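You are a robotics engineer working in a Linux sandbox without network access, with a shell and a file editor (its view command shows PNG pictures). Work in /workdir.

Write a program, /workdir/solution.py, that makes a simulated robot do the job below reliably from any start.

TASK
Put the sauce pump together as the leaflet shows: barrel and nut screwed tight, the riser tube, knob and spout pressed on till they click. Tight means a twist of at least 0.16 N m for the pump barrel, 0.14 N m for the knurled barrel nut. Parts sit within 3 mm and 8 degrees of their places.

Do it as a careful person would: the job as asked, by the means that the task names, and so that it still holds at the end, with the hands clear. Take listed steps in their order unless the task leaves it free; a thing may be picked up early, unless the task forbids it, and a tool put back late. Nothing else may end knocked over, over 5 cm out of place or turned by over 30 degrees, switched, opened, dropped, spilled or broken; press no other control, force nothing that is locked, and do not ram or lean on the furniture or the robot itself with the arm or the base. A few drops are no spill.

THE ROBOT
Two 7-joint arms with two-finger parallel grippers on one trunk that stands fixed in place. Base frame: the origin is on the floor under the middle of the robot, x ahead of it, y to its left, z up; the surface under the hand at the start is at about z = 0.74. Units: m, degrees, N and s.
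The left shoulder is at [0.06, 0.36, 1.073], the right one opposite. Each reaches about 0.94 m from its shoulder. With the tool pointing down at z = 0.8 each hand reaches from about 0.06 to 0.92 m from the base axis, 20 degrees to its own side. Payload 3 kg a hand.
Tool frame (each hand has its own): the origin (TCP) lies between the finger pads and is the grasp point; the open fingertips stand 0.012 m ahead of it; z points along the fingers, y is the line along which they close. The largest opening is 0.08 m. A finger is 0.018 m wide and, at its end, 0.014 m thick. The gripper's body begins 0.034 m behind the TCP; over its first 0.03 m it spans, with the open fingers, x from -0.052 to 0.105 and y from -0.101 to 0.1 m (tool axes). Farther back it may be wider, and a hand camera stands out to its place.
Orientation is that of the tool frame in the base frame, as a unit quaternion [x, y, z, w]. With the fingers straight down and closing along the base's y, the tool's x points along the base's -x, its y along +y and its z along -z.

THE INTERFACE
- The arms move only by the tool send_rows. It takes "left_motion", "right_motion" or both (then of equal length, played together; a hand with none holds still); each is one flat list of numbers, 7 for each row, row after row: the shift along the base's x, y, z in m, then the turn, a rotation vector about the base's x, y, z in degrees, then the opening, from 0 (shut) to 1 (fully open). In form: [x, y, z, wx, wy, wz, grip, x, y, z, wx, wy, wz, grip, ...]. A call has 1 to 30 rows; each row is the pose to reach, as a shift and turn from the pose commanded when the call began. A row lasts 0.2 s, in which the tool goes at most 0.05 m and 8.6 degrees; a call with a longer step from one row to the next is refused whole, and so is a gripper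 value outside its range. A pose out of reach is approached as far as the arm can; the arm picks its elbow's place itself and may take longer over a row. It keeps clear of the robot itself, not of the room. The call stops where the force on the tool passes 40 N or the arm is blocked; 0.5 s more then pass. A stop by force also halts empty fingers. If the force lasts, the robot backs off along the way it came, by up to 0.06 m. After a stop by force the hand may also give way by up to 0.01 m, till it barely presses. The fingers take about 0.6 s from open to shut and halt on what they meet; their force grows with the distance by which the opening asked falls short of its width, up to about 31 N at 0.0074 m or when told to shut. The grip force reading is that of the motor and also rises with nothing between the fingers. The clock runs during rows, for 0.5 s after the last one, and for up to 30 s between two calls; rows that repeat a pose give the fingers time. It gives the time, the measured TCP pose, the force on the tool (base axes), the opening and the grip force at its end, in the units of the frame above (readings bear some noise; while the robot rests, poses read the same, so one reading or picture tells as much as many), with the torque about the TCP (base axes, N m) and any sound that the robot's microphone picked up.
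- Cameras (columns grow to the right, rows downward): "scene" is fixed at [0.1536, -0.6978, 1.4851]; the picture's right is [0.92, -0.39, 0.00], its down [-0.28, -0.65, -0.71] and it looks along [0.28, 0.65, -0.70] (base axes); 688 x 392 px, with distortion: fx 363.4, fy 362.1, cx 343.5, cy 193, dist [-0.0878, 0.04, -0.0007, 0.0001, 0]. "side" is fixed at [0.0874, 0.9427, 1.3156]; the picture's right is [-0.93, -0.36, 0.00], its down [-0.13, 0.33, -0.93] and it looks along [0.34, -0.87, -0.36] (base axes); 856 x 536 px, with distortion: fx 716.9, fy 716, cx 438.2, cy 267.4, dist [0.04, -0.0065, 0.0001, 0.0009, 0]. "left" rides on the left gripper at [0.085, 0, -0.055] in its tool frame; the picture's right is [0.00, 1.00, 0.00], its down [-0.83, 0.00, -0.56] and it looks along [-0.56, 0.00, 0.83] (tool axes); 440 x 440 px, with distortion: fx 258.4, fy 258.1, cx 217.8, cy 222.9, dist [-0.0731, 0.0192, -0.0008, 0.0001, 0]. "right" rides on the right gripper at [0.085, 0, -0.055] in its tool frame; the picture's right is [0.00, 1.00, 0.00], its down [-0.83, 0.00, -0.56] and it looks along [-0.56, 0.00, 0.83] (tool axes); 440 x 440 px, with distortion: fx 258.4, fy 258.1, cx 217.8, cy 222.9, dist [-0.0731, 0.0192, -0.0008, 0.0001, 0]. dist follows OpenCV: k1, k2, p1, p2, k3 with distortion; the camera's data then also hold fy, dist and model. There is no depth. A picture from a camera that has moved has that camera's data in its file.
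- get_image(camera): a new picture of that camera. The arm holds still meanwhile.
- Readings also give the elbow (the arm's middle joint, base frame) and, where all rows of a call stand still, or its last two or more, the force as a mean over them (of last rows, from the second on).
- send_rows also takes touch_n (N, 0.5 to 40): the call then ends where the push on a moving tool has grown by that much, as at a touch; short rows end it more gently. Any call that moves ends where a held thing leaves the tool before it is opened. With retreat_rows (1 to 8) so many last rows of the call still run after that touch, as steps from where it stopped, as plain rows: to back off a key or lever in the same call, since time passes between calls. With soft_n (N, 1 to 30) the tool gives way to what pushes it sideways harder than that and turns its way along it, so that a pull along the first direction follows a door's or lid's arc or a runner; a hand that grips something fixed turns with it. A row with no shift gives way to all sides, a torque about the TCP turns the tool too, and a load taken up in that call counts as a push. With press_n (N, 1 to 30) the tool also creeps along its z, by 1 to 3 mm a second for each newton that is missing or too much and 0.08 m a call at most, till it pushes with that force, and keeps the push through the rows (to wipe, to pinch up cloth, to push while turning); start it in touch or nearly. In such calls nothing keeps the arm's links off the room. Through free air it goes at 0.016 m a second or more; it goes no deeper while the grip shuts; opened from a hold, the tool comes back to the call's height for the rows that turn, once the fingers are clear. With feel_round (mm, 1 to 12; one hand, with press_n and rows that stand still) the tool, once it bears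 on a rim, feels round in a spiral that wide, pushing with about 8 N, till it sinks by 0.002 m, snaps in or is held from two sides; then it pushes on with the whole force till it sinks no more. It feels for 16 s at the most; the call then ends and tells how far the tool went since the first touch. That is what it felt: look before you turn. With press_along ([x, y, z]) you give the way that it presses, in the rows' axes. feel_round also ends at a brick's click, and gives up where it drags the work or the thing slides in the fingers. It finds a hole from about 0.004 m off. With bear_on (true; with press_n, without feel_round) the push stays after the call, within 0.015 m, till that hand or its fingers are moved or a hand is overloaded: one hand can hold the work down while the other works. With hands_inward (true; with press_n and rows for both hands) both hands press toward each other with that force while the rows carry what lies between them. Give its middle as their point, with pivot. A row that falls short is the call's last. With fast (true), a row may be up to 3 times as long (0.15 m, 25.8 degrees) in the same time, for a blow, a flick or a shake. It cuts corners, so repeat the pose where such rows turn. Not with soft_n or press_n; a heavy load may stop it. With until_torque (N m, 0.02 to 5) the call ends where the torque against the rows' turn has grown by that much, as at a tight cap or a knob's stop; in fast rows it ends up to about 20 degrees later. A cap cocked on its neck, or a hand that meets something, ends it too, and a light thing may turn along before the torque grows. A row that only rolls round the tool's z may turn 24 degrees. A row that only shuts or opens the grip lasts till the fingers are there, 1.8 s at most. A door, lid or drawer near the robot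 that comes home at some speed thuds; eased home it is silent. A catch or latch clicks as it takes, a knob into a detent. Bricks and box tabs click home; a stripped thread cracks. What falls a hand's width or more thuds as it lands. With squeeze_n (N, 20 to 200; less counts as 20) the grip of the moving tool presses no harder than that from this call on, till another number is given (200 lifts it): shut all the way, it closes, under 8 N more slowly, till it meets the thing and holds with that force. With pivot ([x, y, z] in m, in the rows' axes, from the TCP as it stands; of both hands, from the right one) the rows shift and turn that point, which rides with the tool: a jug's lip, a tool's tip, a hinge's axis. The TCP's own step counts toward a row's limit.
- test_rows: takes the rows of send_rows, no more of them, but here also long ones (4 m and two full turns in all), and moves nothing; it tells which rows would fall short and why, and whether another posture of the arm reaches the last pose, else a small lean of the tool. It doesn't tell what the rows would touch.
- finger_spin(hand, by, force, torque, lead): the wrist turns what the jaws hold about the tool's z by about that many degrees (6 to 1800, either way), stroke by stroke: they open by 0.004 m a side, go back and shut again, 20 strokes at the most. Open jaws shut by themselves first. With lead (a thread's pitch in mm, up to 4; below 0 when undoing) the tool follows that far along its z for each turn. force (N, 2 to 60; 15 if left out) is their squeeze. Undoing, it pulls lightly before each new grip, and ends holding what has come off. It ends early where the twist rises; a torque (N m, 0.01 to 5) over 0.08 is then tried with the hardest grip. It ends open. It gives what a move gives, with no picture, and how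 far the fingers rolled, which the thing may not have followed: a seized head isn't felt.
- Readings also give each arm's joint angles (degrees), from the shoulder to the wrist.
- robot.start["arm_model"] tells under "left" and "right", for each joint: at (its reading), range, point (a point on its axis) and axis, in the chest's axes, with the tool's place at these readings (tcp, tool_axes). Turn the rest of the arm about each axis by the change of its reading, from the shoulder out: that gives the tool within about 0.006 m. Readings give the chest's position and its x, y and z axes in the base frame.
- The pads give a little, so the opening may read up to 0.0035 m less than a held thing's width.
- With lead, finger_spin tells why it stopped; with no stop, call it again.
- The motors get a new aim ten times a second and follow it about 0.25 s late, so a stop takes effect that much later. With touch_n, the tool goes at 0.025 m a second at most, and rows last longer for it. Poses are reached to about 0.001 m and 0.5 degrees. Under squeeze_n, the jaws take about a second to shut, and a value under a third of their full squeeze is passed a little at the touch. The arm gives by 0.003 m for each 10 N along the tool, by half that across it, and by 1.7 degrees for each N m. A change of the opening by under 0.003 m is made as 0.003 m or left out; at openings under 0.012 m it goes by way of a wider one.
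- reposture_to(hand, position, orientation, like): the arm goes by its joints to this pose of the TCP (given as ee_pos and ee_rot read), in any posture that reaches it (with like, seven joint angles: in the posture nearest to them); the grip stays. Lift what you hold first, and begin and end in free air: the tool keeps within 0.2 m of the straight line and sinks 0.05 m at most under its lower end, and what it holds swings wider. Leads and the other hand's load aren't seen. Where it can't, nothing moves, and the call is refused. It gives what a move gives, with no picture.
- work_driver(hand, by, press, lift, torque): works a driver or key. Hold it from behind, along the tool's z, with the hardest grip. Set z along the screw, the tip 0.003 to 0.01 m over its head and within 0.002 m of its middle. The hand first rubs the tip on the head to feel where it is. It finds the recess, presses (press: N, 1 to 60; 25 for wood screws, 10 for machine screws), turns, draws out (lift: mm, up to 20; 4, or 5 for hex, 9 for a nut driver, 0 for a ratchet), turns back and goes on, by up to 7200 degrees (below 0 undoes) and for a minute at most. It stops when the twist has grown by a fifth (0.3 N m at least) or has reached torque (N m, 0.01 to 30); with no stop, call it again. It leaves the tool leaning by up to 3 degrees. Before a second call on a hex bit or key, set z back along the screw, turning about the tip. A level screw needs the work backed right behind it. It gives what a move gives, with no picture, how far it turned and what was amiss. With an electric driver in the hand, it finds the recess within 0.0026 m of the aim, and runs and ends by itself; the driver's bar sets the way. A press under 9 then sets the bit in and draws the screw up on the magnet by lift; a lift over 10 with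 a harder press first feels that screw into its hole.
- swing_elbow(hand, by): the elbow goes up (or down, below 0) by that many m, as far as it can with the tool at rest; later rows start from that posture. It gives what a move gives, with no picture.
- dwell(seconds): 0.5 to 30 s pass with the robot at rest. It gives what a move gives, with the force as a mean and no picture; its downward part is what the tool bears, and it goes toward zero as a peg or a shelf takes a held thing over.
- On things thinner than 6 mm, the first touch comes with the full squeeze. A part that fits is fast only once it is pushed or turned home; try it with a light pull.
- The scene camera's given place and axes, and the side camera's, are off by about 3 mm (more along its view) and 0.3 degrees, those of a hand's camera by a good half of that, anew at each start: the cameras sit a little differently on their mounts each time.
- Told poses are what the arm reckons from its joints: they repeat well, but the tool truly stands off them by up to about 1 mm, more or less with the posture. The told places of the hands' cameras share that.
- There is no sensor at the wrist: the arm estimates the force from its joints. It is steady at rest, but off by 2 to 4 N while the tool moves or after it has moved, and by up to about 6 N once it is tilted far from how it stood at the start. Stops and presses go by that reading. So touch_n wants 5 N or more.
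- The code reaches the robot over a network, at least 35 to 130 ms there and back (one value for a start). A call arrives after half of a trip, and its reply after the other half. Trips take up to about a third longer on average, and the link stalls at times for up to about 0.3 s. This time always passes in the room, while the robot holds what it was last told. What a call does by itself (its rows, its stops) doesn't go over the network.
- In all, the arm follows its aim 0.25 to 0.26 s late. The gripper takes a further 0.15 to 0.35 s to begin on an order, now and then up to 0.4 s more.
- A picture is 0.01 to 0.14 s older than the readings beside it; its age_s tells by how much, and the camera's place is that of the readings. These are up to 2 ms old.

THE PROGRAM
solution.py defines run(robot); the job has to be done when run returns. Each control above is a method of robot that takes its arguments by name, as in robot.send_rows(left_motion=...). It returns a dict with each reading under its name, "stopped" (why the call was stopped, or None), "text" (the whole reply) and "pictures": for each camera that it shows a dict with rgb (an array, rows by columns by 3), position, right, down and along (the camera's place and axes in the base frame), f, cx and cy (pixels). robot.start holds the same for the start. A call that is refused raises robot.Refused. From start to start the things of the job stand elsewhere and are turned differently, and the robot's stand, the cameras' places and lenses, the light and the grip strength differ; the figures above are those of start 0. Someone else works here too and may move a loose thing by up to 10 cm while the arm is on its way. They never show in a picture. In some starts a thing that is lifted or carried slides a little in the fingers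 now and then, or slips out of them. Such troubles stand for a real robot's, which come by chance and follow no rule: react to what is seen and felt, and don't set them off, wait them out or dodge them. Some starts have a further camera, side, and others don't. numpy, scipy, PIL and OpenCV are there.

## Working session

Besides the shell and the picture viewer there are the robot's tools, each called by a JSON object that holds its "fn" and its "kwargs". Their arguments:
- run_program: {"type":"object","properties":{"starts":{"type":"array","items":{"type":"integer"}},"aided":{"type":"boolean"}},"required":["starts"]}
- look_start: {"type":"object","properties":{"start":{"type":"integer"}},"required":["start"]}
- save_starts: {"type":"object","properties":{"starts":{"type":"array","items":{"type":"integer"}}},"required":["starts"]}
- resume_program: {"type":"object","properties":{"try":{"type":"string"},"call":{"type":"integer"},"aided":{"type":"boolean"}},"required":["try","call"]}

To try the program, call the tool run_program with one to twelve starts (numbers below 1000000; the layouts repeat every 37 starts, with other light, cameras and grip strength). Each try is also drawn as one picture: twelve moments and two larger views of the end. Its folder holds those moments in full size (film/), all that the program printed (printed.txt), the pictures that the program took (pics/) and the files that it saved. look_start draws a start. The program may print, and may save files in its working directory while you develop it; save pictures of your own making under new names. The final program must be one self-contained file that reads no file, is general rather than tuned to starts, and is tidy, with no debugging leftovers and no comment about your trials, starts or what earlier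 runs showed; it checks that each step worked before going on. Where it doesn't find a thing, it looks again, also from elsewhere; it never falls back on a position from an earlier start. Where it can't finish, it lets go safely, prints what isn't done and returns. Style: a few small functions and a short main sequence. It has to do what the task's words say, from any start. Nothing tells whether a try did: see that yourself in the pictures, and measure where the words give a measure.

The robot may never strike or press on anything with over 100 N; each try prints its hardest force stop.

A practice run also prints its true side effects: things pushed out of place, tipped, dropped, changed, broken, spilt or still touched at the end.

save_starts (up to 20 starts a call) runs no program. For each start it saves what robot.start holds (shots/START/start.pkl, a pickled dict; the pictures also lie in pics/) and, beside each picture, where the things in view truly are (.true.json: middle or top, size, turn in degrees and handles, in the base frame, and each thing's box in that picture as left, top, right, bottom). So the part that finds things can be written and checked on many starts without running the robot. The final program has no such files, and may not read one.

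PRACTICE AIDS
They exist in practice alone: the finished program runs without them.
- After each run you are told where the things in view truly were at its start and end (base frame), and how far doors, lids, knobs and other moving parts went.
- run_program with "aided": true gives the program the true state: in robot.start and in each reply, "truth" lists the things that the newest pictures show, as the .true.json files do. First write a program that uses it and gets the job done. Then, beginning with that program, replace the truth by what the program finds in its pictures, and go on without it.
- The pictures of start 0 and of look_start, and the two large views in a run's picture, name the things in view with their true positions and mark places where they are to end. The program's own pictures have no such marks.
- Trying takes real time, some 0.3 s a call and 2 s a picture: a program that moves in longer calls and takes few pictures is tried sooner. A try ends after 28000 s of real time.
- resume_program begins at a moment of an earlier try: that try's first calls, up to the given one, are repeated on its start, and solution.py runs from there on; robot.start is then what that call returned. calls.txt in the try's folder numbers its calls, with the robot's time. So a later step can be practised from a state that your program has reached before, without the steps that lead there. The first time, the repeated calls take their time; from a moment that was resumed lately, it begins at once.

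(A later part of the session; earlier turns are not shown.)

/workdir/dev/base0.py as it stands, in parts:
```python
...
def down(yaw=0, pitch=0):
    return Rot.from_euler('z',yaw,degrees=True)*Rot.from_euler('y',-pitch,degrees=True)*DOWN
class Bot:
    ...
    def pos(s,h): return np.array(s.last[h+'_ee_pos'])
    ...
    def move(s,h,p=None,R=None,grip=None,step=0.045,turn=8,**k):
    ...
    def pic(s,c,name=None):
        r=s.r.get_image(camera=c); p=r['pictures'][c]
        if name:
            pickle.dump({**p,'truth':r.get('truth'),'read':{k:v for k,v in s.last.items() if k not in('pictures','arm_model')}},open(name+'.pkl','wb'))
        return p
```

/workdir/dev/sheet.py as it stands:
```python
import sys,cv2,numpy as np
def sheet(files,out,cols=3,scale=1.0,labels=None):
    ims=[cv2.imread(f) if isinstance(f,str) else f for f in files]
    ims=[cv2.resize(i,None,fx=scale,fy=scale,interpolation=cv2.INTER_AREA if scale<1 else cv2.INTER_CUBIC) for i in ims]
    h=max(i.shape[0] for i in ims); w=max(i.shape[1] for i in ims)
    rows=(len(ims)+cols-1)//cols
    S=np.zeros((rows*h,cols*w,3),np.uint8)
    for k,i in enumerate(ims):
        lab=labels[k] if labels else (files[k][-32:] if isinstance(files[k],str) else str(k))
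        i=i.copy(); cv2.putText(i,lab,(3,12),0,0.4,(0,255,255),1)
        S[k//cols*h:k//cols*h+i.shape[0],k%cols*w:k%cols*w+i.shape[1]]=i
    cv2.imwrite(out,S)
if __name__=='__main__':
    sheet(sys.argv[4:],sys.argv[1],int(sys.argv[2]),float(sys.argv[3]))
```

View /tmp/a.png

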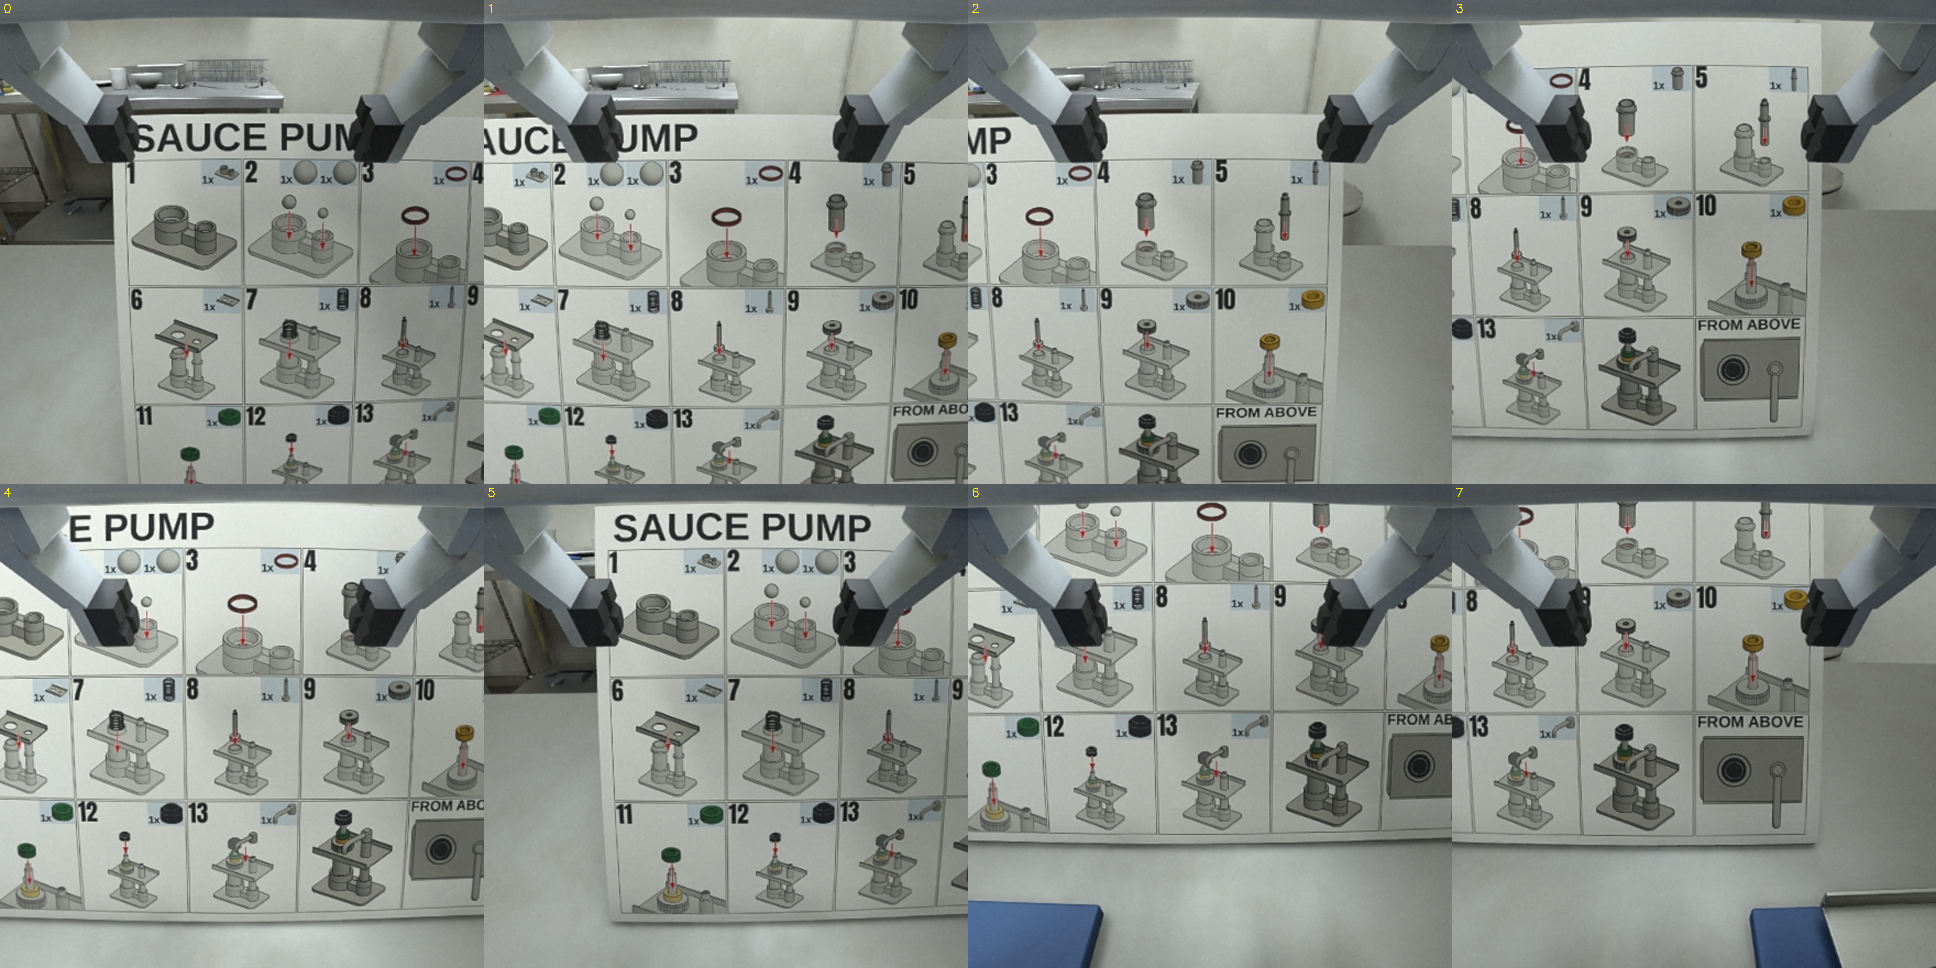

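View /tmp/b.png

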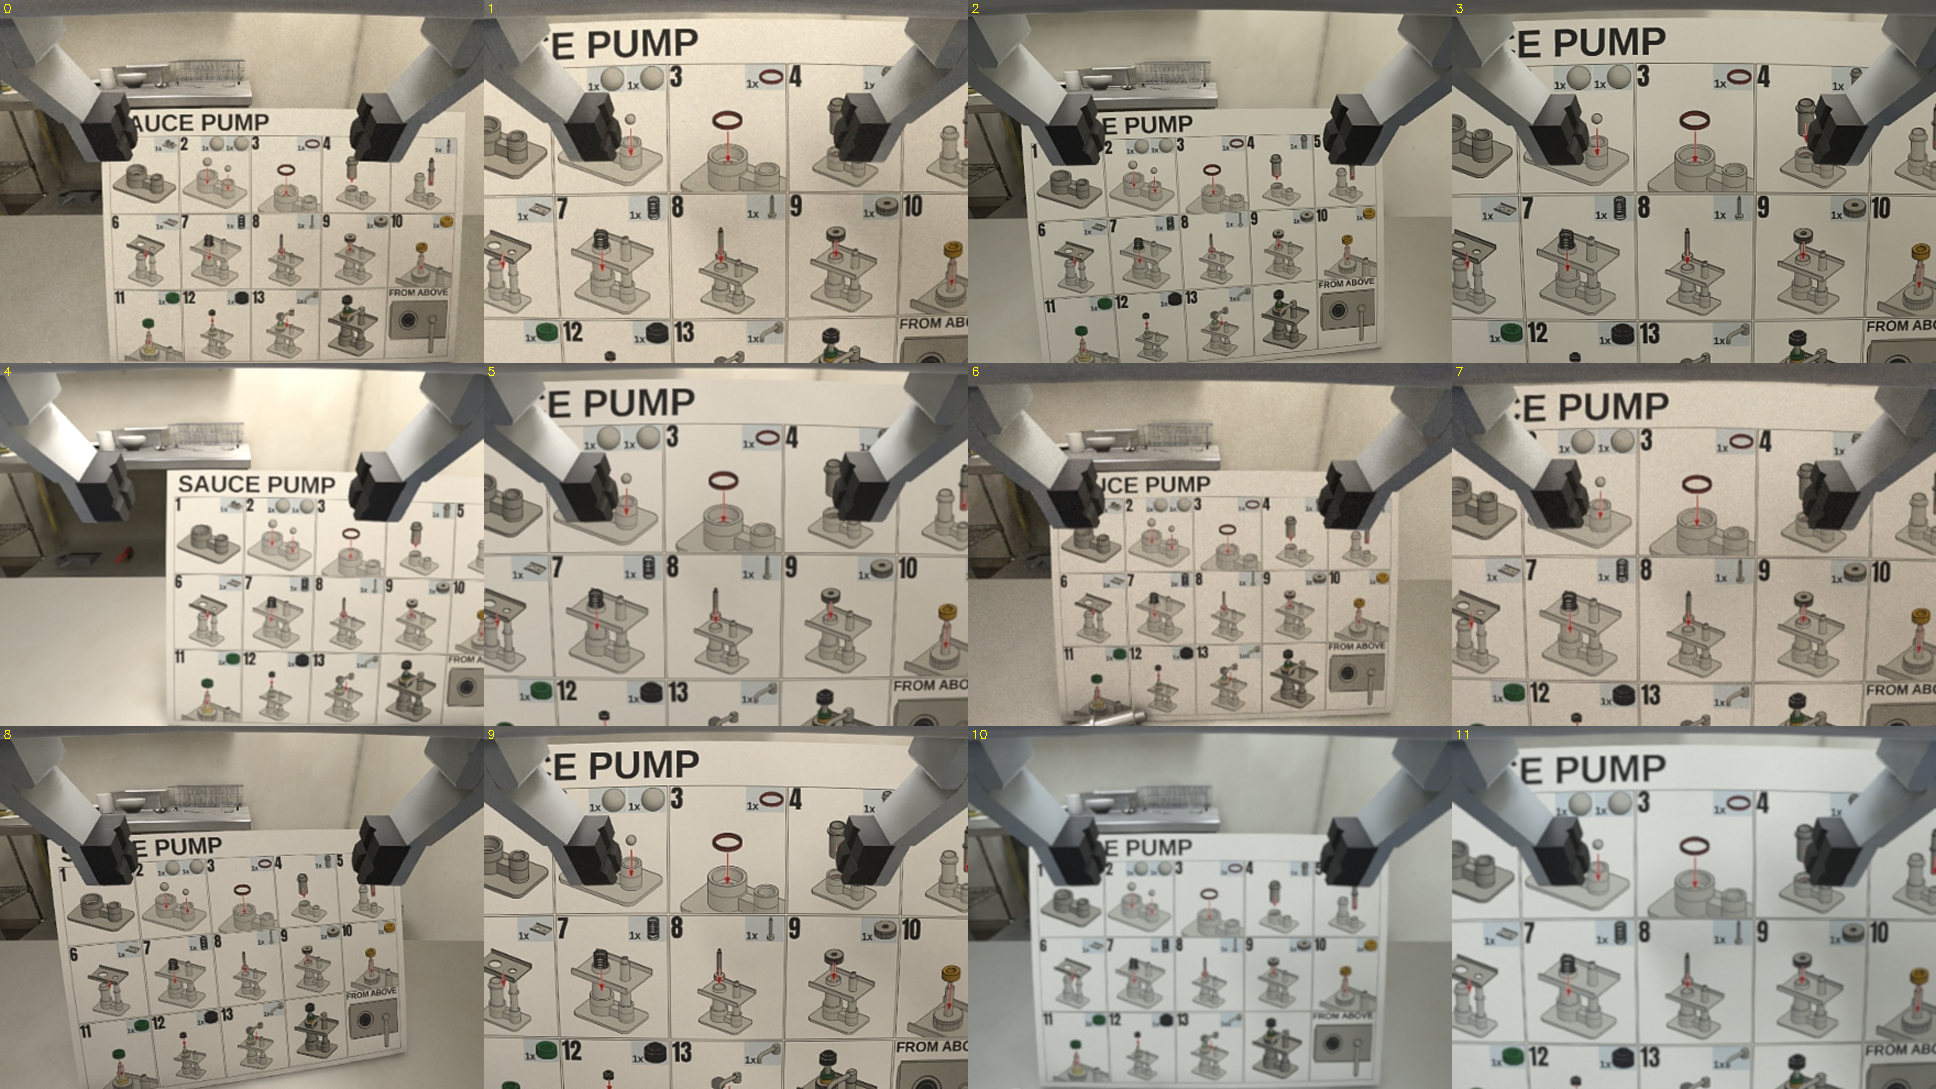

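```bash
cd /workdir; cat >> dev/base0.py <<'E'
CAM=np.array([0.085,0,-0.055]); ALONG=np.array([-0.56,0,0.83])
def view(b,h,target,dist,yaw,pitch,name=None,lift=None):
    R=down(yaw,pitch)
    d=np.array([-0.42,0,0.907])
    p=np.array(target)-R.apply(d)*dist-R.apply(CAM)
    if lift:
        q=b.pos(h).copy(); q[2]=max(q[2],lift); b.move(h,q); q=p.copy(); q[2]=max(q[2],lift); b.move(h,q,R)
    b.move(h,p,R); return b.pic(h,name)
E
cat dev/base0.py > solution.py; cat >> solution.py <<'E'
def run(robot):
    b=Bot(robot)
    b.move('left',(0.45,0.4,1.05))
    h='right'
    V=[('blkA',(0.467,-0.165,0.77),0.17,0,-25),('blkB',(0.467,-0.165,0.77),0.15,0,10),('blkC',(0.467,-0.165,0.77),0.16,0,45),
       ('lidA',(0.655,-0.375,0.77),0.19,0,-25),('lidB',(0.655,-0.375,0.77),0.2,70,30),('nutA',(0.545,-0.34,0.76),0.13,0,-20),('nutB',(0.545,-0.34,0.76),0.14,0,20),
       ('knobA',(0.44,-0.34,0.76),0.13,0,-20),('knobB',(0.44,-0.34,0.76),0.14,0,35),('spA',(0.422,-0.422,0.76),0.15,0,-25),('spB',(0.422,-0.422,0.76),0.15,70,20),('spC',(0.422,-0.422,0.76),0.15,-70,20)]
    for n,t,d,y,p in V: view(b,h,t,d,y,p,n,0.9)
    b.move(h,(0.45,-0.45,1.0),down())
    h='left'
    V=[('barA',(0.655,0.125,0.82),0.16,0,-25),('barB',(0.655,0.125,0.80),0.16,-60,45),('risA',(0.655,0.015,0.84),0.19,0,-20),('plA',(0.372,0.082,0.80),0.19,-80,45),('sealA',(0.445,0.133,0.765),0.135,-90,-10),('sealB',(0.445,0.10,0.765),0.17,-110,30),('sprA',(0.492,0.026,0.78),0.16,0,-25),('sprB',(0.52,0.026,0.78),0.17,-130,20)]
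    for n,t,d,y,p in V: view(b,h,t,d,y,p,n,1.0)
E
cat > dev/pk.py <<'E'
import pickle,sys,cv2,glob
sys.path.insert(0,'/workdir/dev')
from sheet import sheet
out,cols,scale=sys.argv[1],int(sys.argv[2]),float(sys.argv[3])
ims=[];labs=[]
for f in sys.argv[4:]:
    p=pickle.load(open(f,'rb')); ims.append(cv2.cvtColor(p['rgb'],cv2.COLOR_RGB2BGR)[:400]); labs.append(f.split('/')[-1])
sheet(ims,out,cols,scale,labs)
E
```

```text
(no output)
```

{"fn": "run_program", "kwargs": {"starts": [0], "aided": true}}

```text
start 0: the program ran to its end; ended at 105 s after 82 calls; force stops 0; side effects: none; picture: runs/006_start0/film.png
truly, at the start (base frame, m): valve block middle [0.467, -0.165, 0.764], turned -89.0 degrees; large valve ball middle [0.44, 0.065, 0.771], turned -90.0 degrees; small valve ball middle [0.44, -0.005, 0.767], turned -90.0 degrees; barrel seal middle [0.445, 0.133, 0.764], turned -90.0 degrees; pump lid middle [0.655, -0.375, 0.772], turned -90.0 degrees; return spring middle [0.492, 0.026, 0.78], turned 85.0 degrees; plunger middle [0.372, 0.082, 0.794], turned -152.0 degrees; portion collar middle [0.564, -0.378, 0.759], turned 162.0 degrees; portion collar middle [0.424, -0.362, 0.759], turned 162.0 degrees; pump barrel middle [0.655, 0.125, 0.798], turned -90.0 degrees; riser tube middle [0.655, 0.015, 0.821], turned -90.0 degrees; knurled barrel nut middle [0.545, -0.31, 0.762], turned -90.0 degrees; plunger knob middle [0.45, -0.31, 0.765], turned -90.0 degrees; sauce spout middle [0.422, -0.422, 0.761], turned -169.0 degrees; barrel board middle [0.555, 0.065, 0.757], turned -90.0 degrees; lid board middle [0.555, -0.375, 0.752], turned -90.0 degrees
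truly, at the end (base frame, m): valve block middle [0.467, -0.165, 0.764], turned -89.0 degrees; large valve ball middle [0.44, 0.065, 0.771], turned -90.0 degrees; small valve ball middle [0.44, -0.005, 0.767], turned -90.0 degrees; barrel seal middle [0.445, 0.133, 0.764], turned -90.0 degrees; pump lid middle [0.655, -0.375, 0.772], turned -90.0 degrees; return spring middle [0.492, 0.026, 0.78], turned 85.0 degrees; plunger middle [0.372, 0.082, 0.794], turned -152.0 degrees; portion collar middle [0.564, -0.378, 0.759], turned 162.0 degrees; portion collar middle [0.424, -0.362, 0.759], turned 162.0 degrees; pump barrel middle [0.655, 0.125, 0.798], turned -90.0 degrees; riser tube middle [0.655, 0.015, 0.821], turned -90.0 degrees; knurled barrel nut middle [0.545, -0.31, 0.762], turned -90.0 degrees; plunger knob middle [0.45, -0.31, 0.765], turned -90.0 degrees; sauce spout middle [0.422, -0.422, 0.761], turned -169.0 degrees; barrel board middle [0.555, 0.065, 0.757], turned -90.0 degrees; lid board middle [0.555, -0.375, 0.752], turned -90.0 degrees
```

```bash
cd /workdir; ls runs/006_start0; D=runs/006_start0; [ -d $D/files ] && D=$D/files; python3 dev/pk.py /tmp/a.png 4 1.1 $D/{blkA,blkB,blkC,lidA,lidB,nutA,nutB,knobA,knobB,spA,spB,spC}.pkl;  python3 dev/pk.py /tmp/b.png 4 1.1 $D/{barA,barB,risA,plA,sealA,sealB,sprA,sprB}.pkl
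```

```text
barA.pkl
barB.pkl
blkA.pkl
blkB.pkl
blkC.pkl
calls.txt
film
film.png
knobA.pkl
knobB.pkl
lidA.pkl
lidB.pkl
nutA.pkl
nutB.pkl
pics
plA.pkl
printed.txt
risA.pkl
sealA.pkl
sealB.pkl
solution.py
spA.pkl
spB.pkl
spC.pkl
sprA.pkl
sprB.pkl
```

View /tmp/a.png

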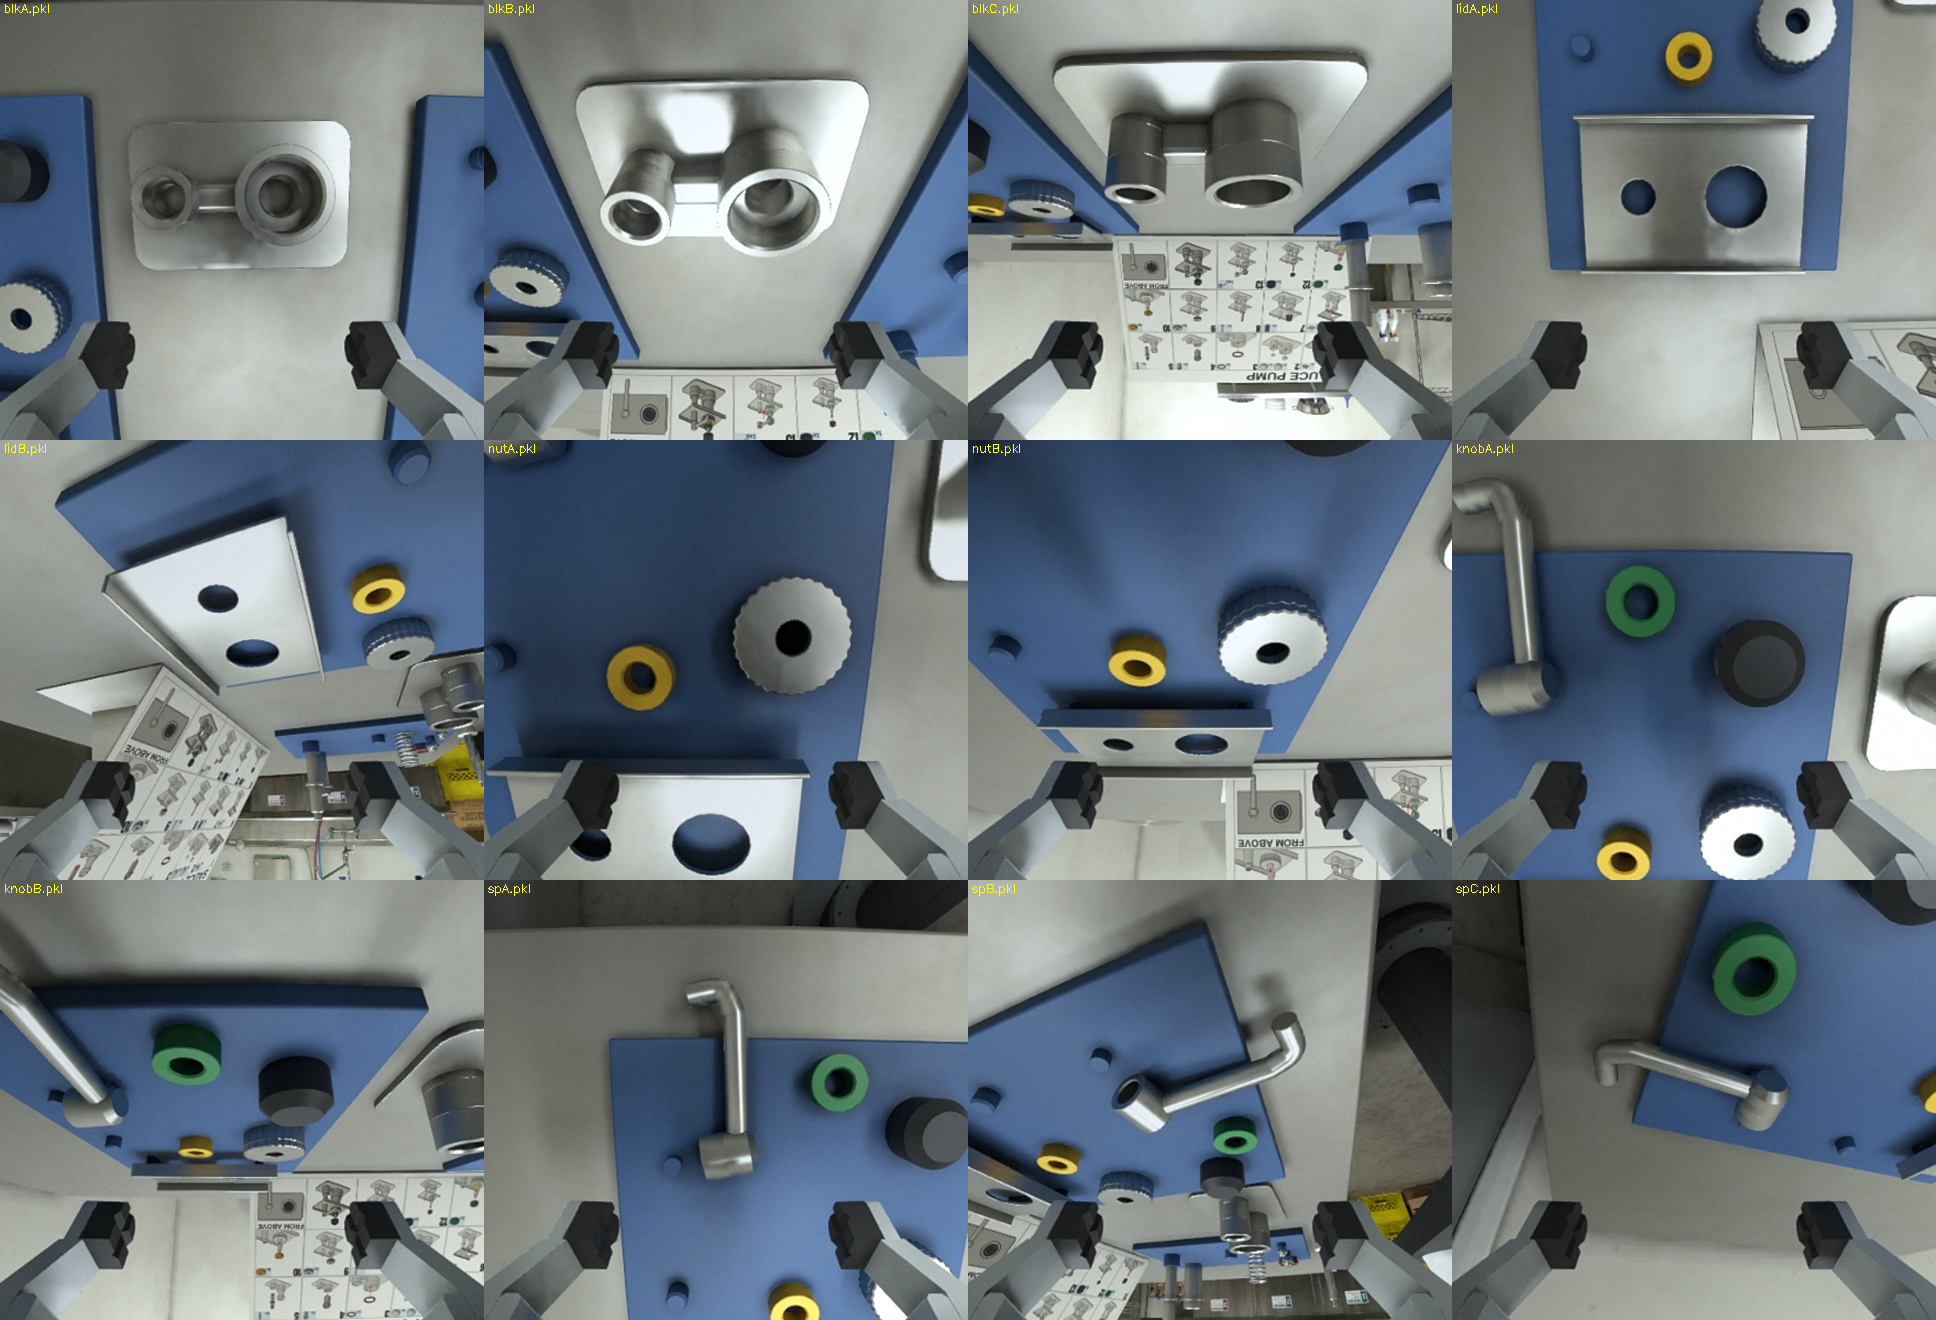

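View /tmp/b.png

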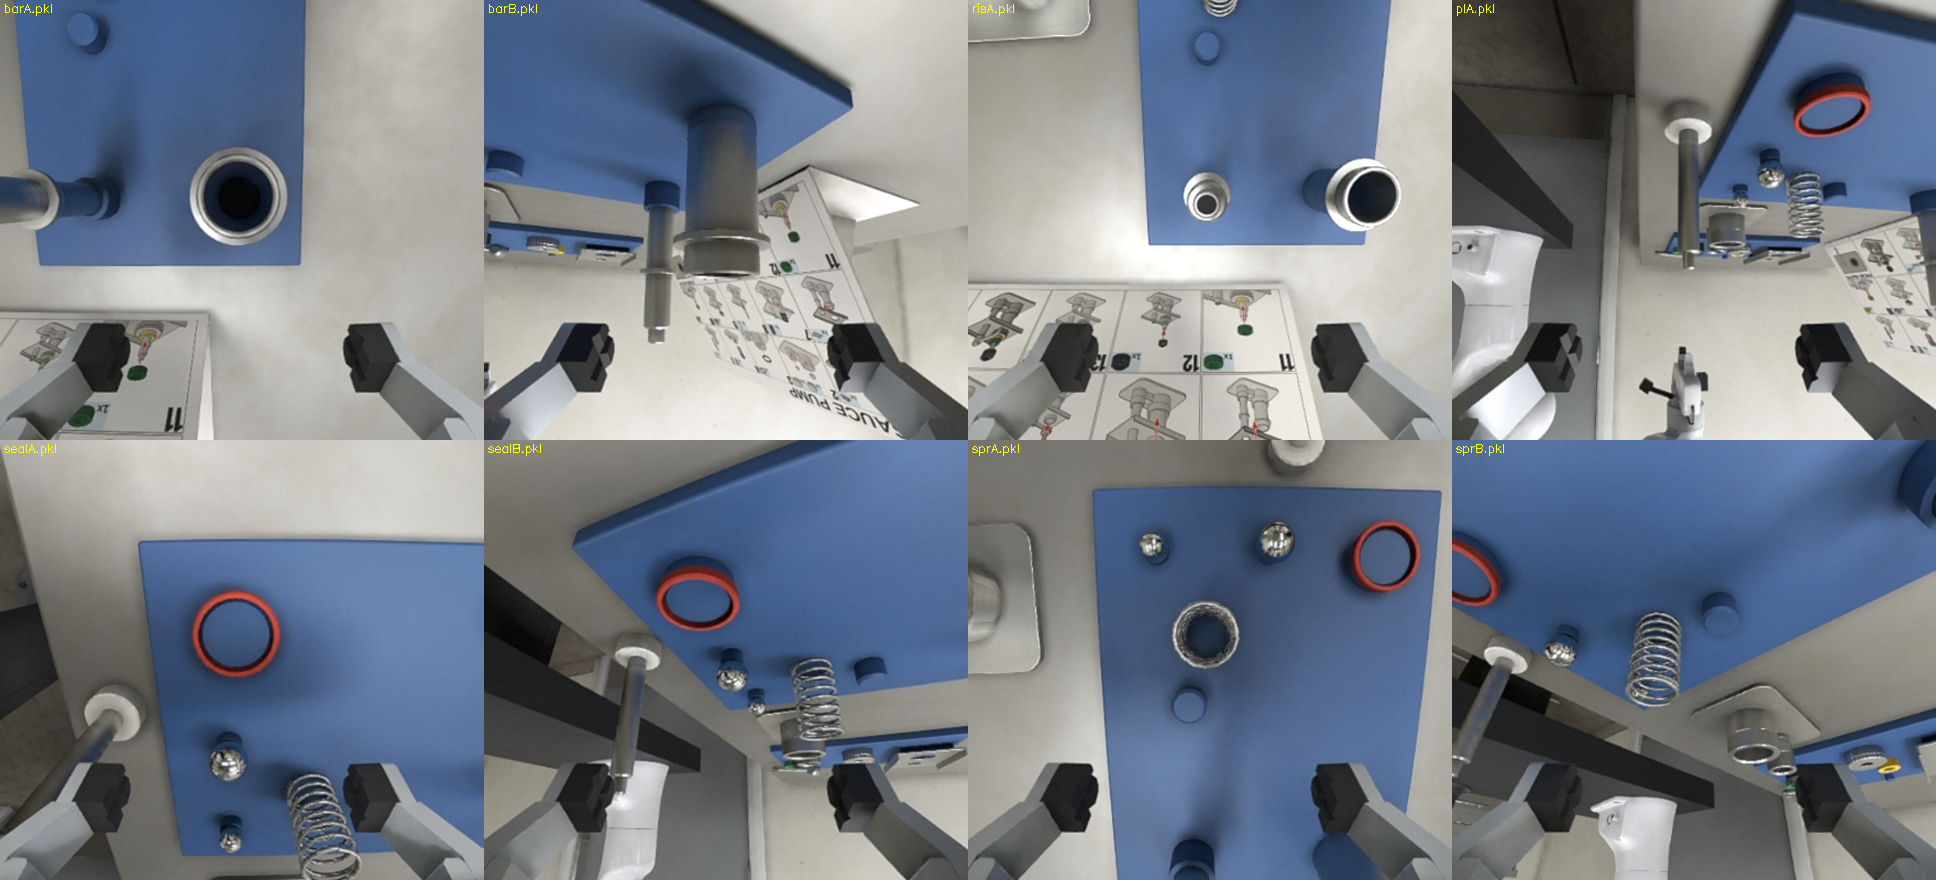

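```bash
cd /workdir; cat > dev/rect.py <<'E'
import pickle,cv2,numpy as np
def load(f): return pickle.load(open(f,'rb'))
def project(p,P):
    d=np.asarray(P)-p['position']; z=d@p['along']; x=d@p['right']/z; y=d@p['down']/z
    k1,k2,p1,p2,k3=p['dist']; r2=x*x+y*y; g=1+k1*r2+k2*r2*r2
    return np.stack([p['f']*(x*g+2*p1*x*y+p2*(r2+2*x*x))+p['cx'],p['fy']*(y*g+p1*(r2+2*y*y)+2*p2*x*y)+p['cy']],-1)
def rect(p,o,u,v,ur,vr,s=5,grid=True):
    """o origin; u right, v up; ranges in mm"""
    U,V=np.meshgrid(np.arange(ur[0],ur[1],1/s),np.arange(vr[1],vr[0],-1/s))
    P=np.array(o)+U[...,None]*np.array(u)/1000+V[...,None]*np.array(v)/1000
    m=project(p,P).astype(np.float32)
    im=cv2.remap(cv2.cvtColor(p['rgb'],cv2.COLOR_RGB2BGR),m[...,0],m[...,1],cv2.INTER_CUBIC)
    if grid:
        for a in range(int(np.ceil(ur[0]/10))*10,ur[1],10):
            cv2.putText(im,str(a),(int((a-ur[0])*s)-6,im.shape[0]-3),0,0.35,(0,255,255))
            for b in range(int(np.ceil(vr[0]/10))*10,vr[1],10):
                cv2.drawMarker(im,(int((a-ur[0])*s),int((vr[1]-b)*s)),(0,0,255),cv2.MARKER_CROSS,5)
        for b in range(int(np.ceil(vr[0]/10))*10,vr[1],10): cv2.putText(im,str(b),(1,int((vr[1]-b)*s)+3),0,0.35,(0,255,255))
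    return im
def side(p,o,ur,vr,s=5):
    d=np.array(o)-p['position']; d[2]=0; d/=np.linalg.norm(d)
    return rect(p,o,np.cross(d,[0,0,1]),[0,0,1],ur,vr,s)
def top(p,o,ur,vr,s=5): return rect(p,o,[0,-1,0],[1,0,0],ur,vr,s)
E
python3 - <<'E'
import sys; sys.path.insert(0,'dev')
from rect import *
from sheet import sheet
L=lambda n: load(f'runs/006_start0/{n}.pkl')
a=np.vstack([np.hstack([top(L('blkA'),(0.467,-0.165,0.788),(-80,80),(-45,45),4),top(L('blkB'),(0.467,-0.165,0.788),(-80,80),(-45,45),4),top(L('lidA'),(0.655,-0.375,0.767),(-80,80),(-45,45),4)])])
b=np.hstack([side(L('barB'),(0.655,0.125,0.753),(-40,40),(-10,140),4),side(L('barB'),(0.655,0.015,0.753),(-30,30),(-10,140),4),side(L('plA'),(0.372,0.082,0.74),(-30,30),(-10,140),4),side(L('blkC'),(0.467,-0.165,0.74),(-80,80),(-50,100),4),top(L('spA'),(0.422,-0.422,0.765),(-45,75),(-75,75),4)])
cv2.imwrite('/tmp/a.png',np.vstack([a,b]))
E
```

```text
(no output)
```

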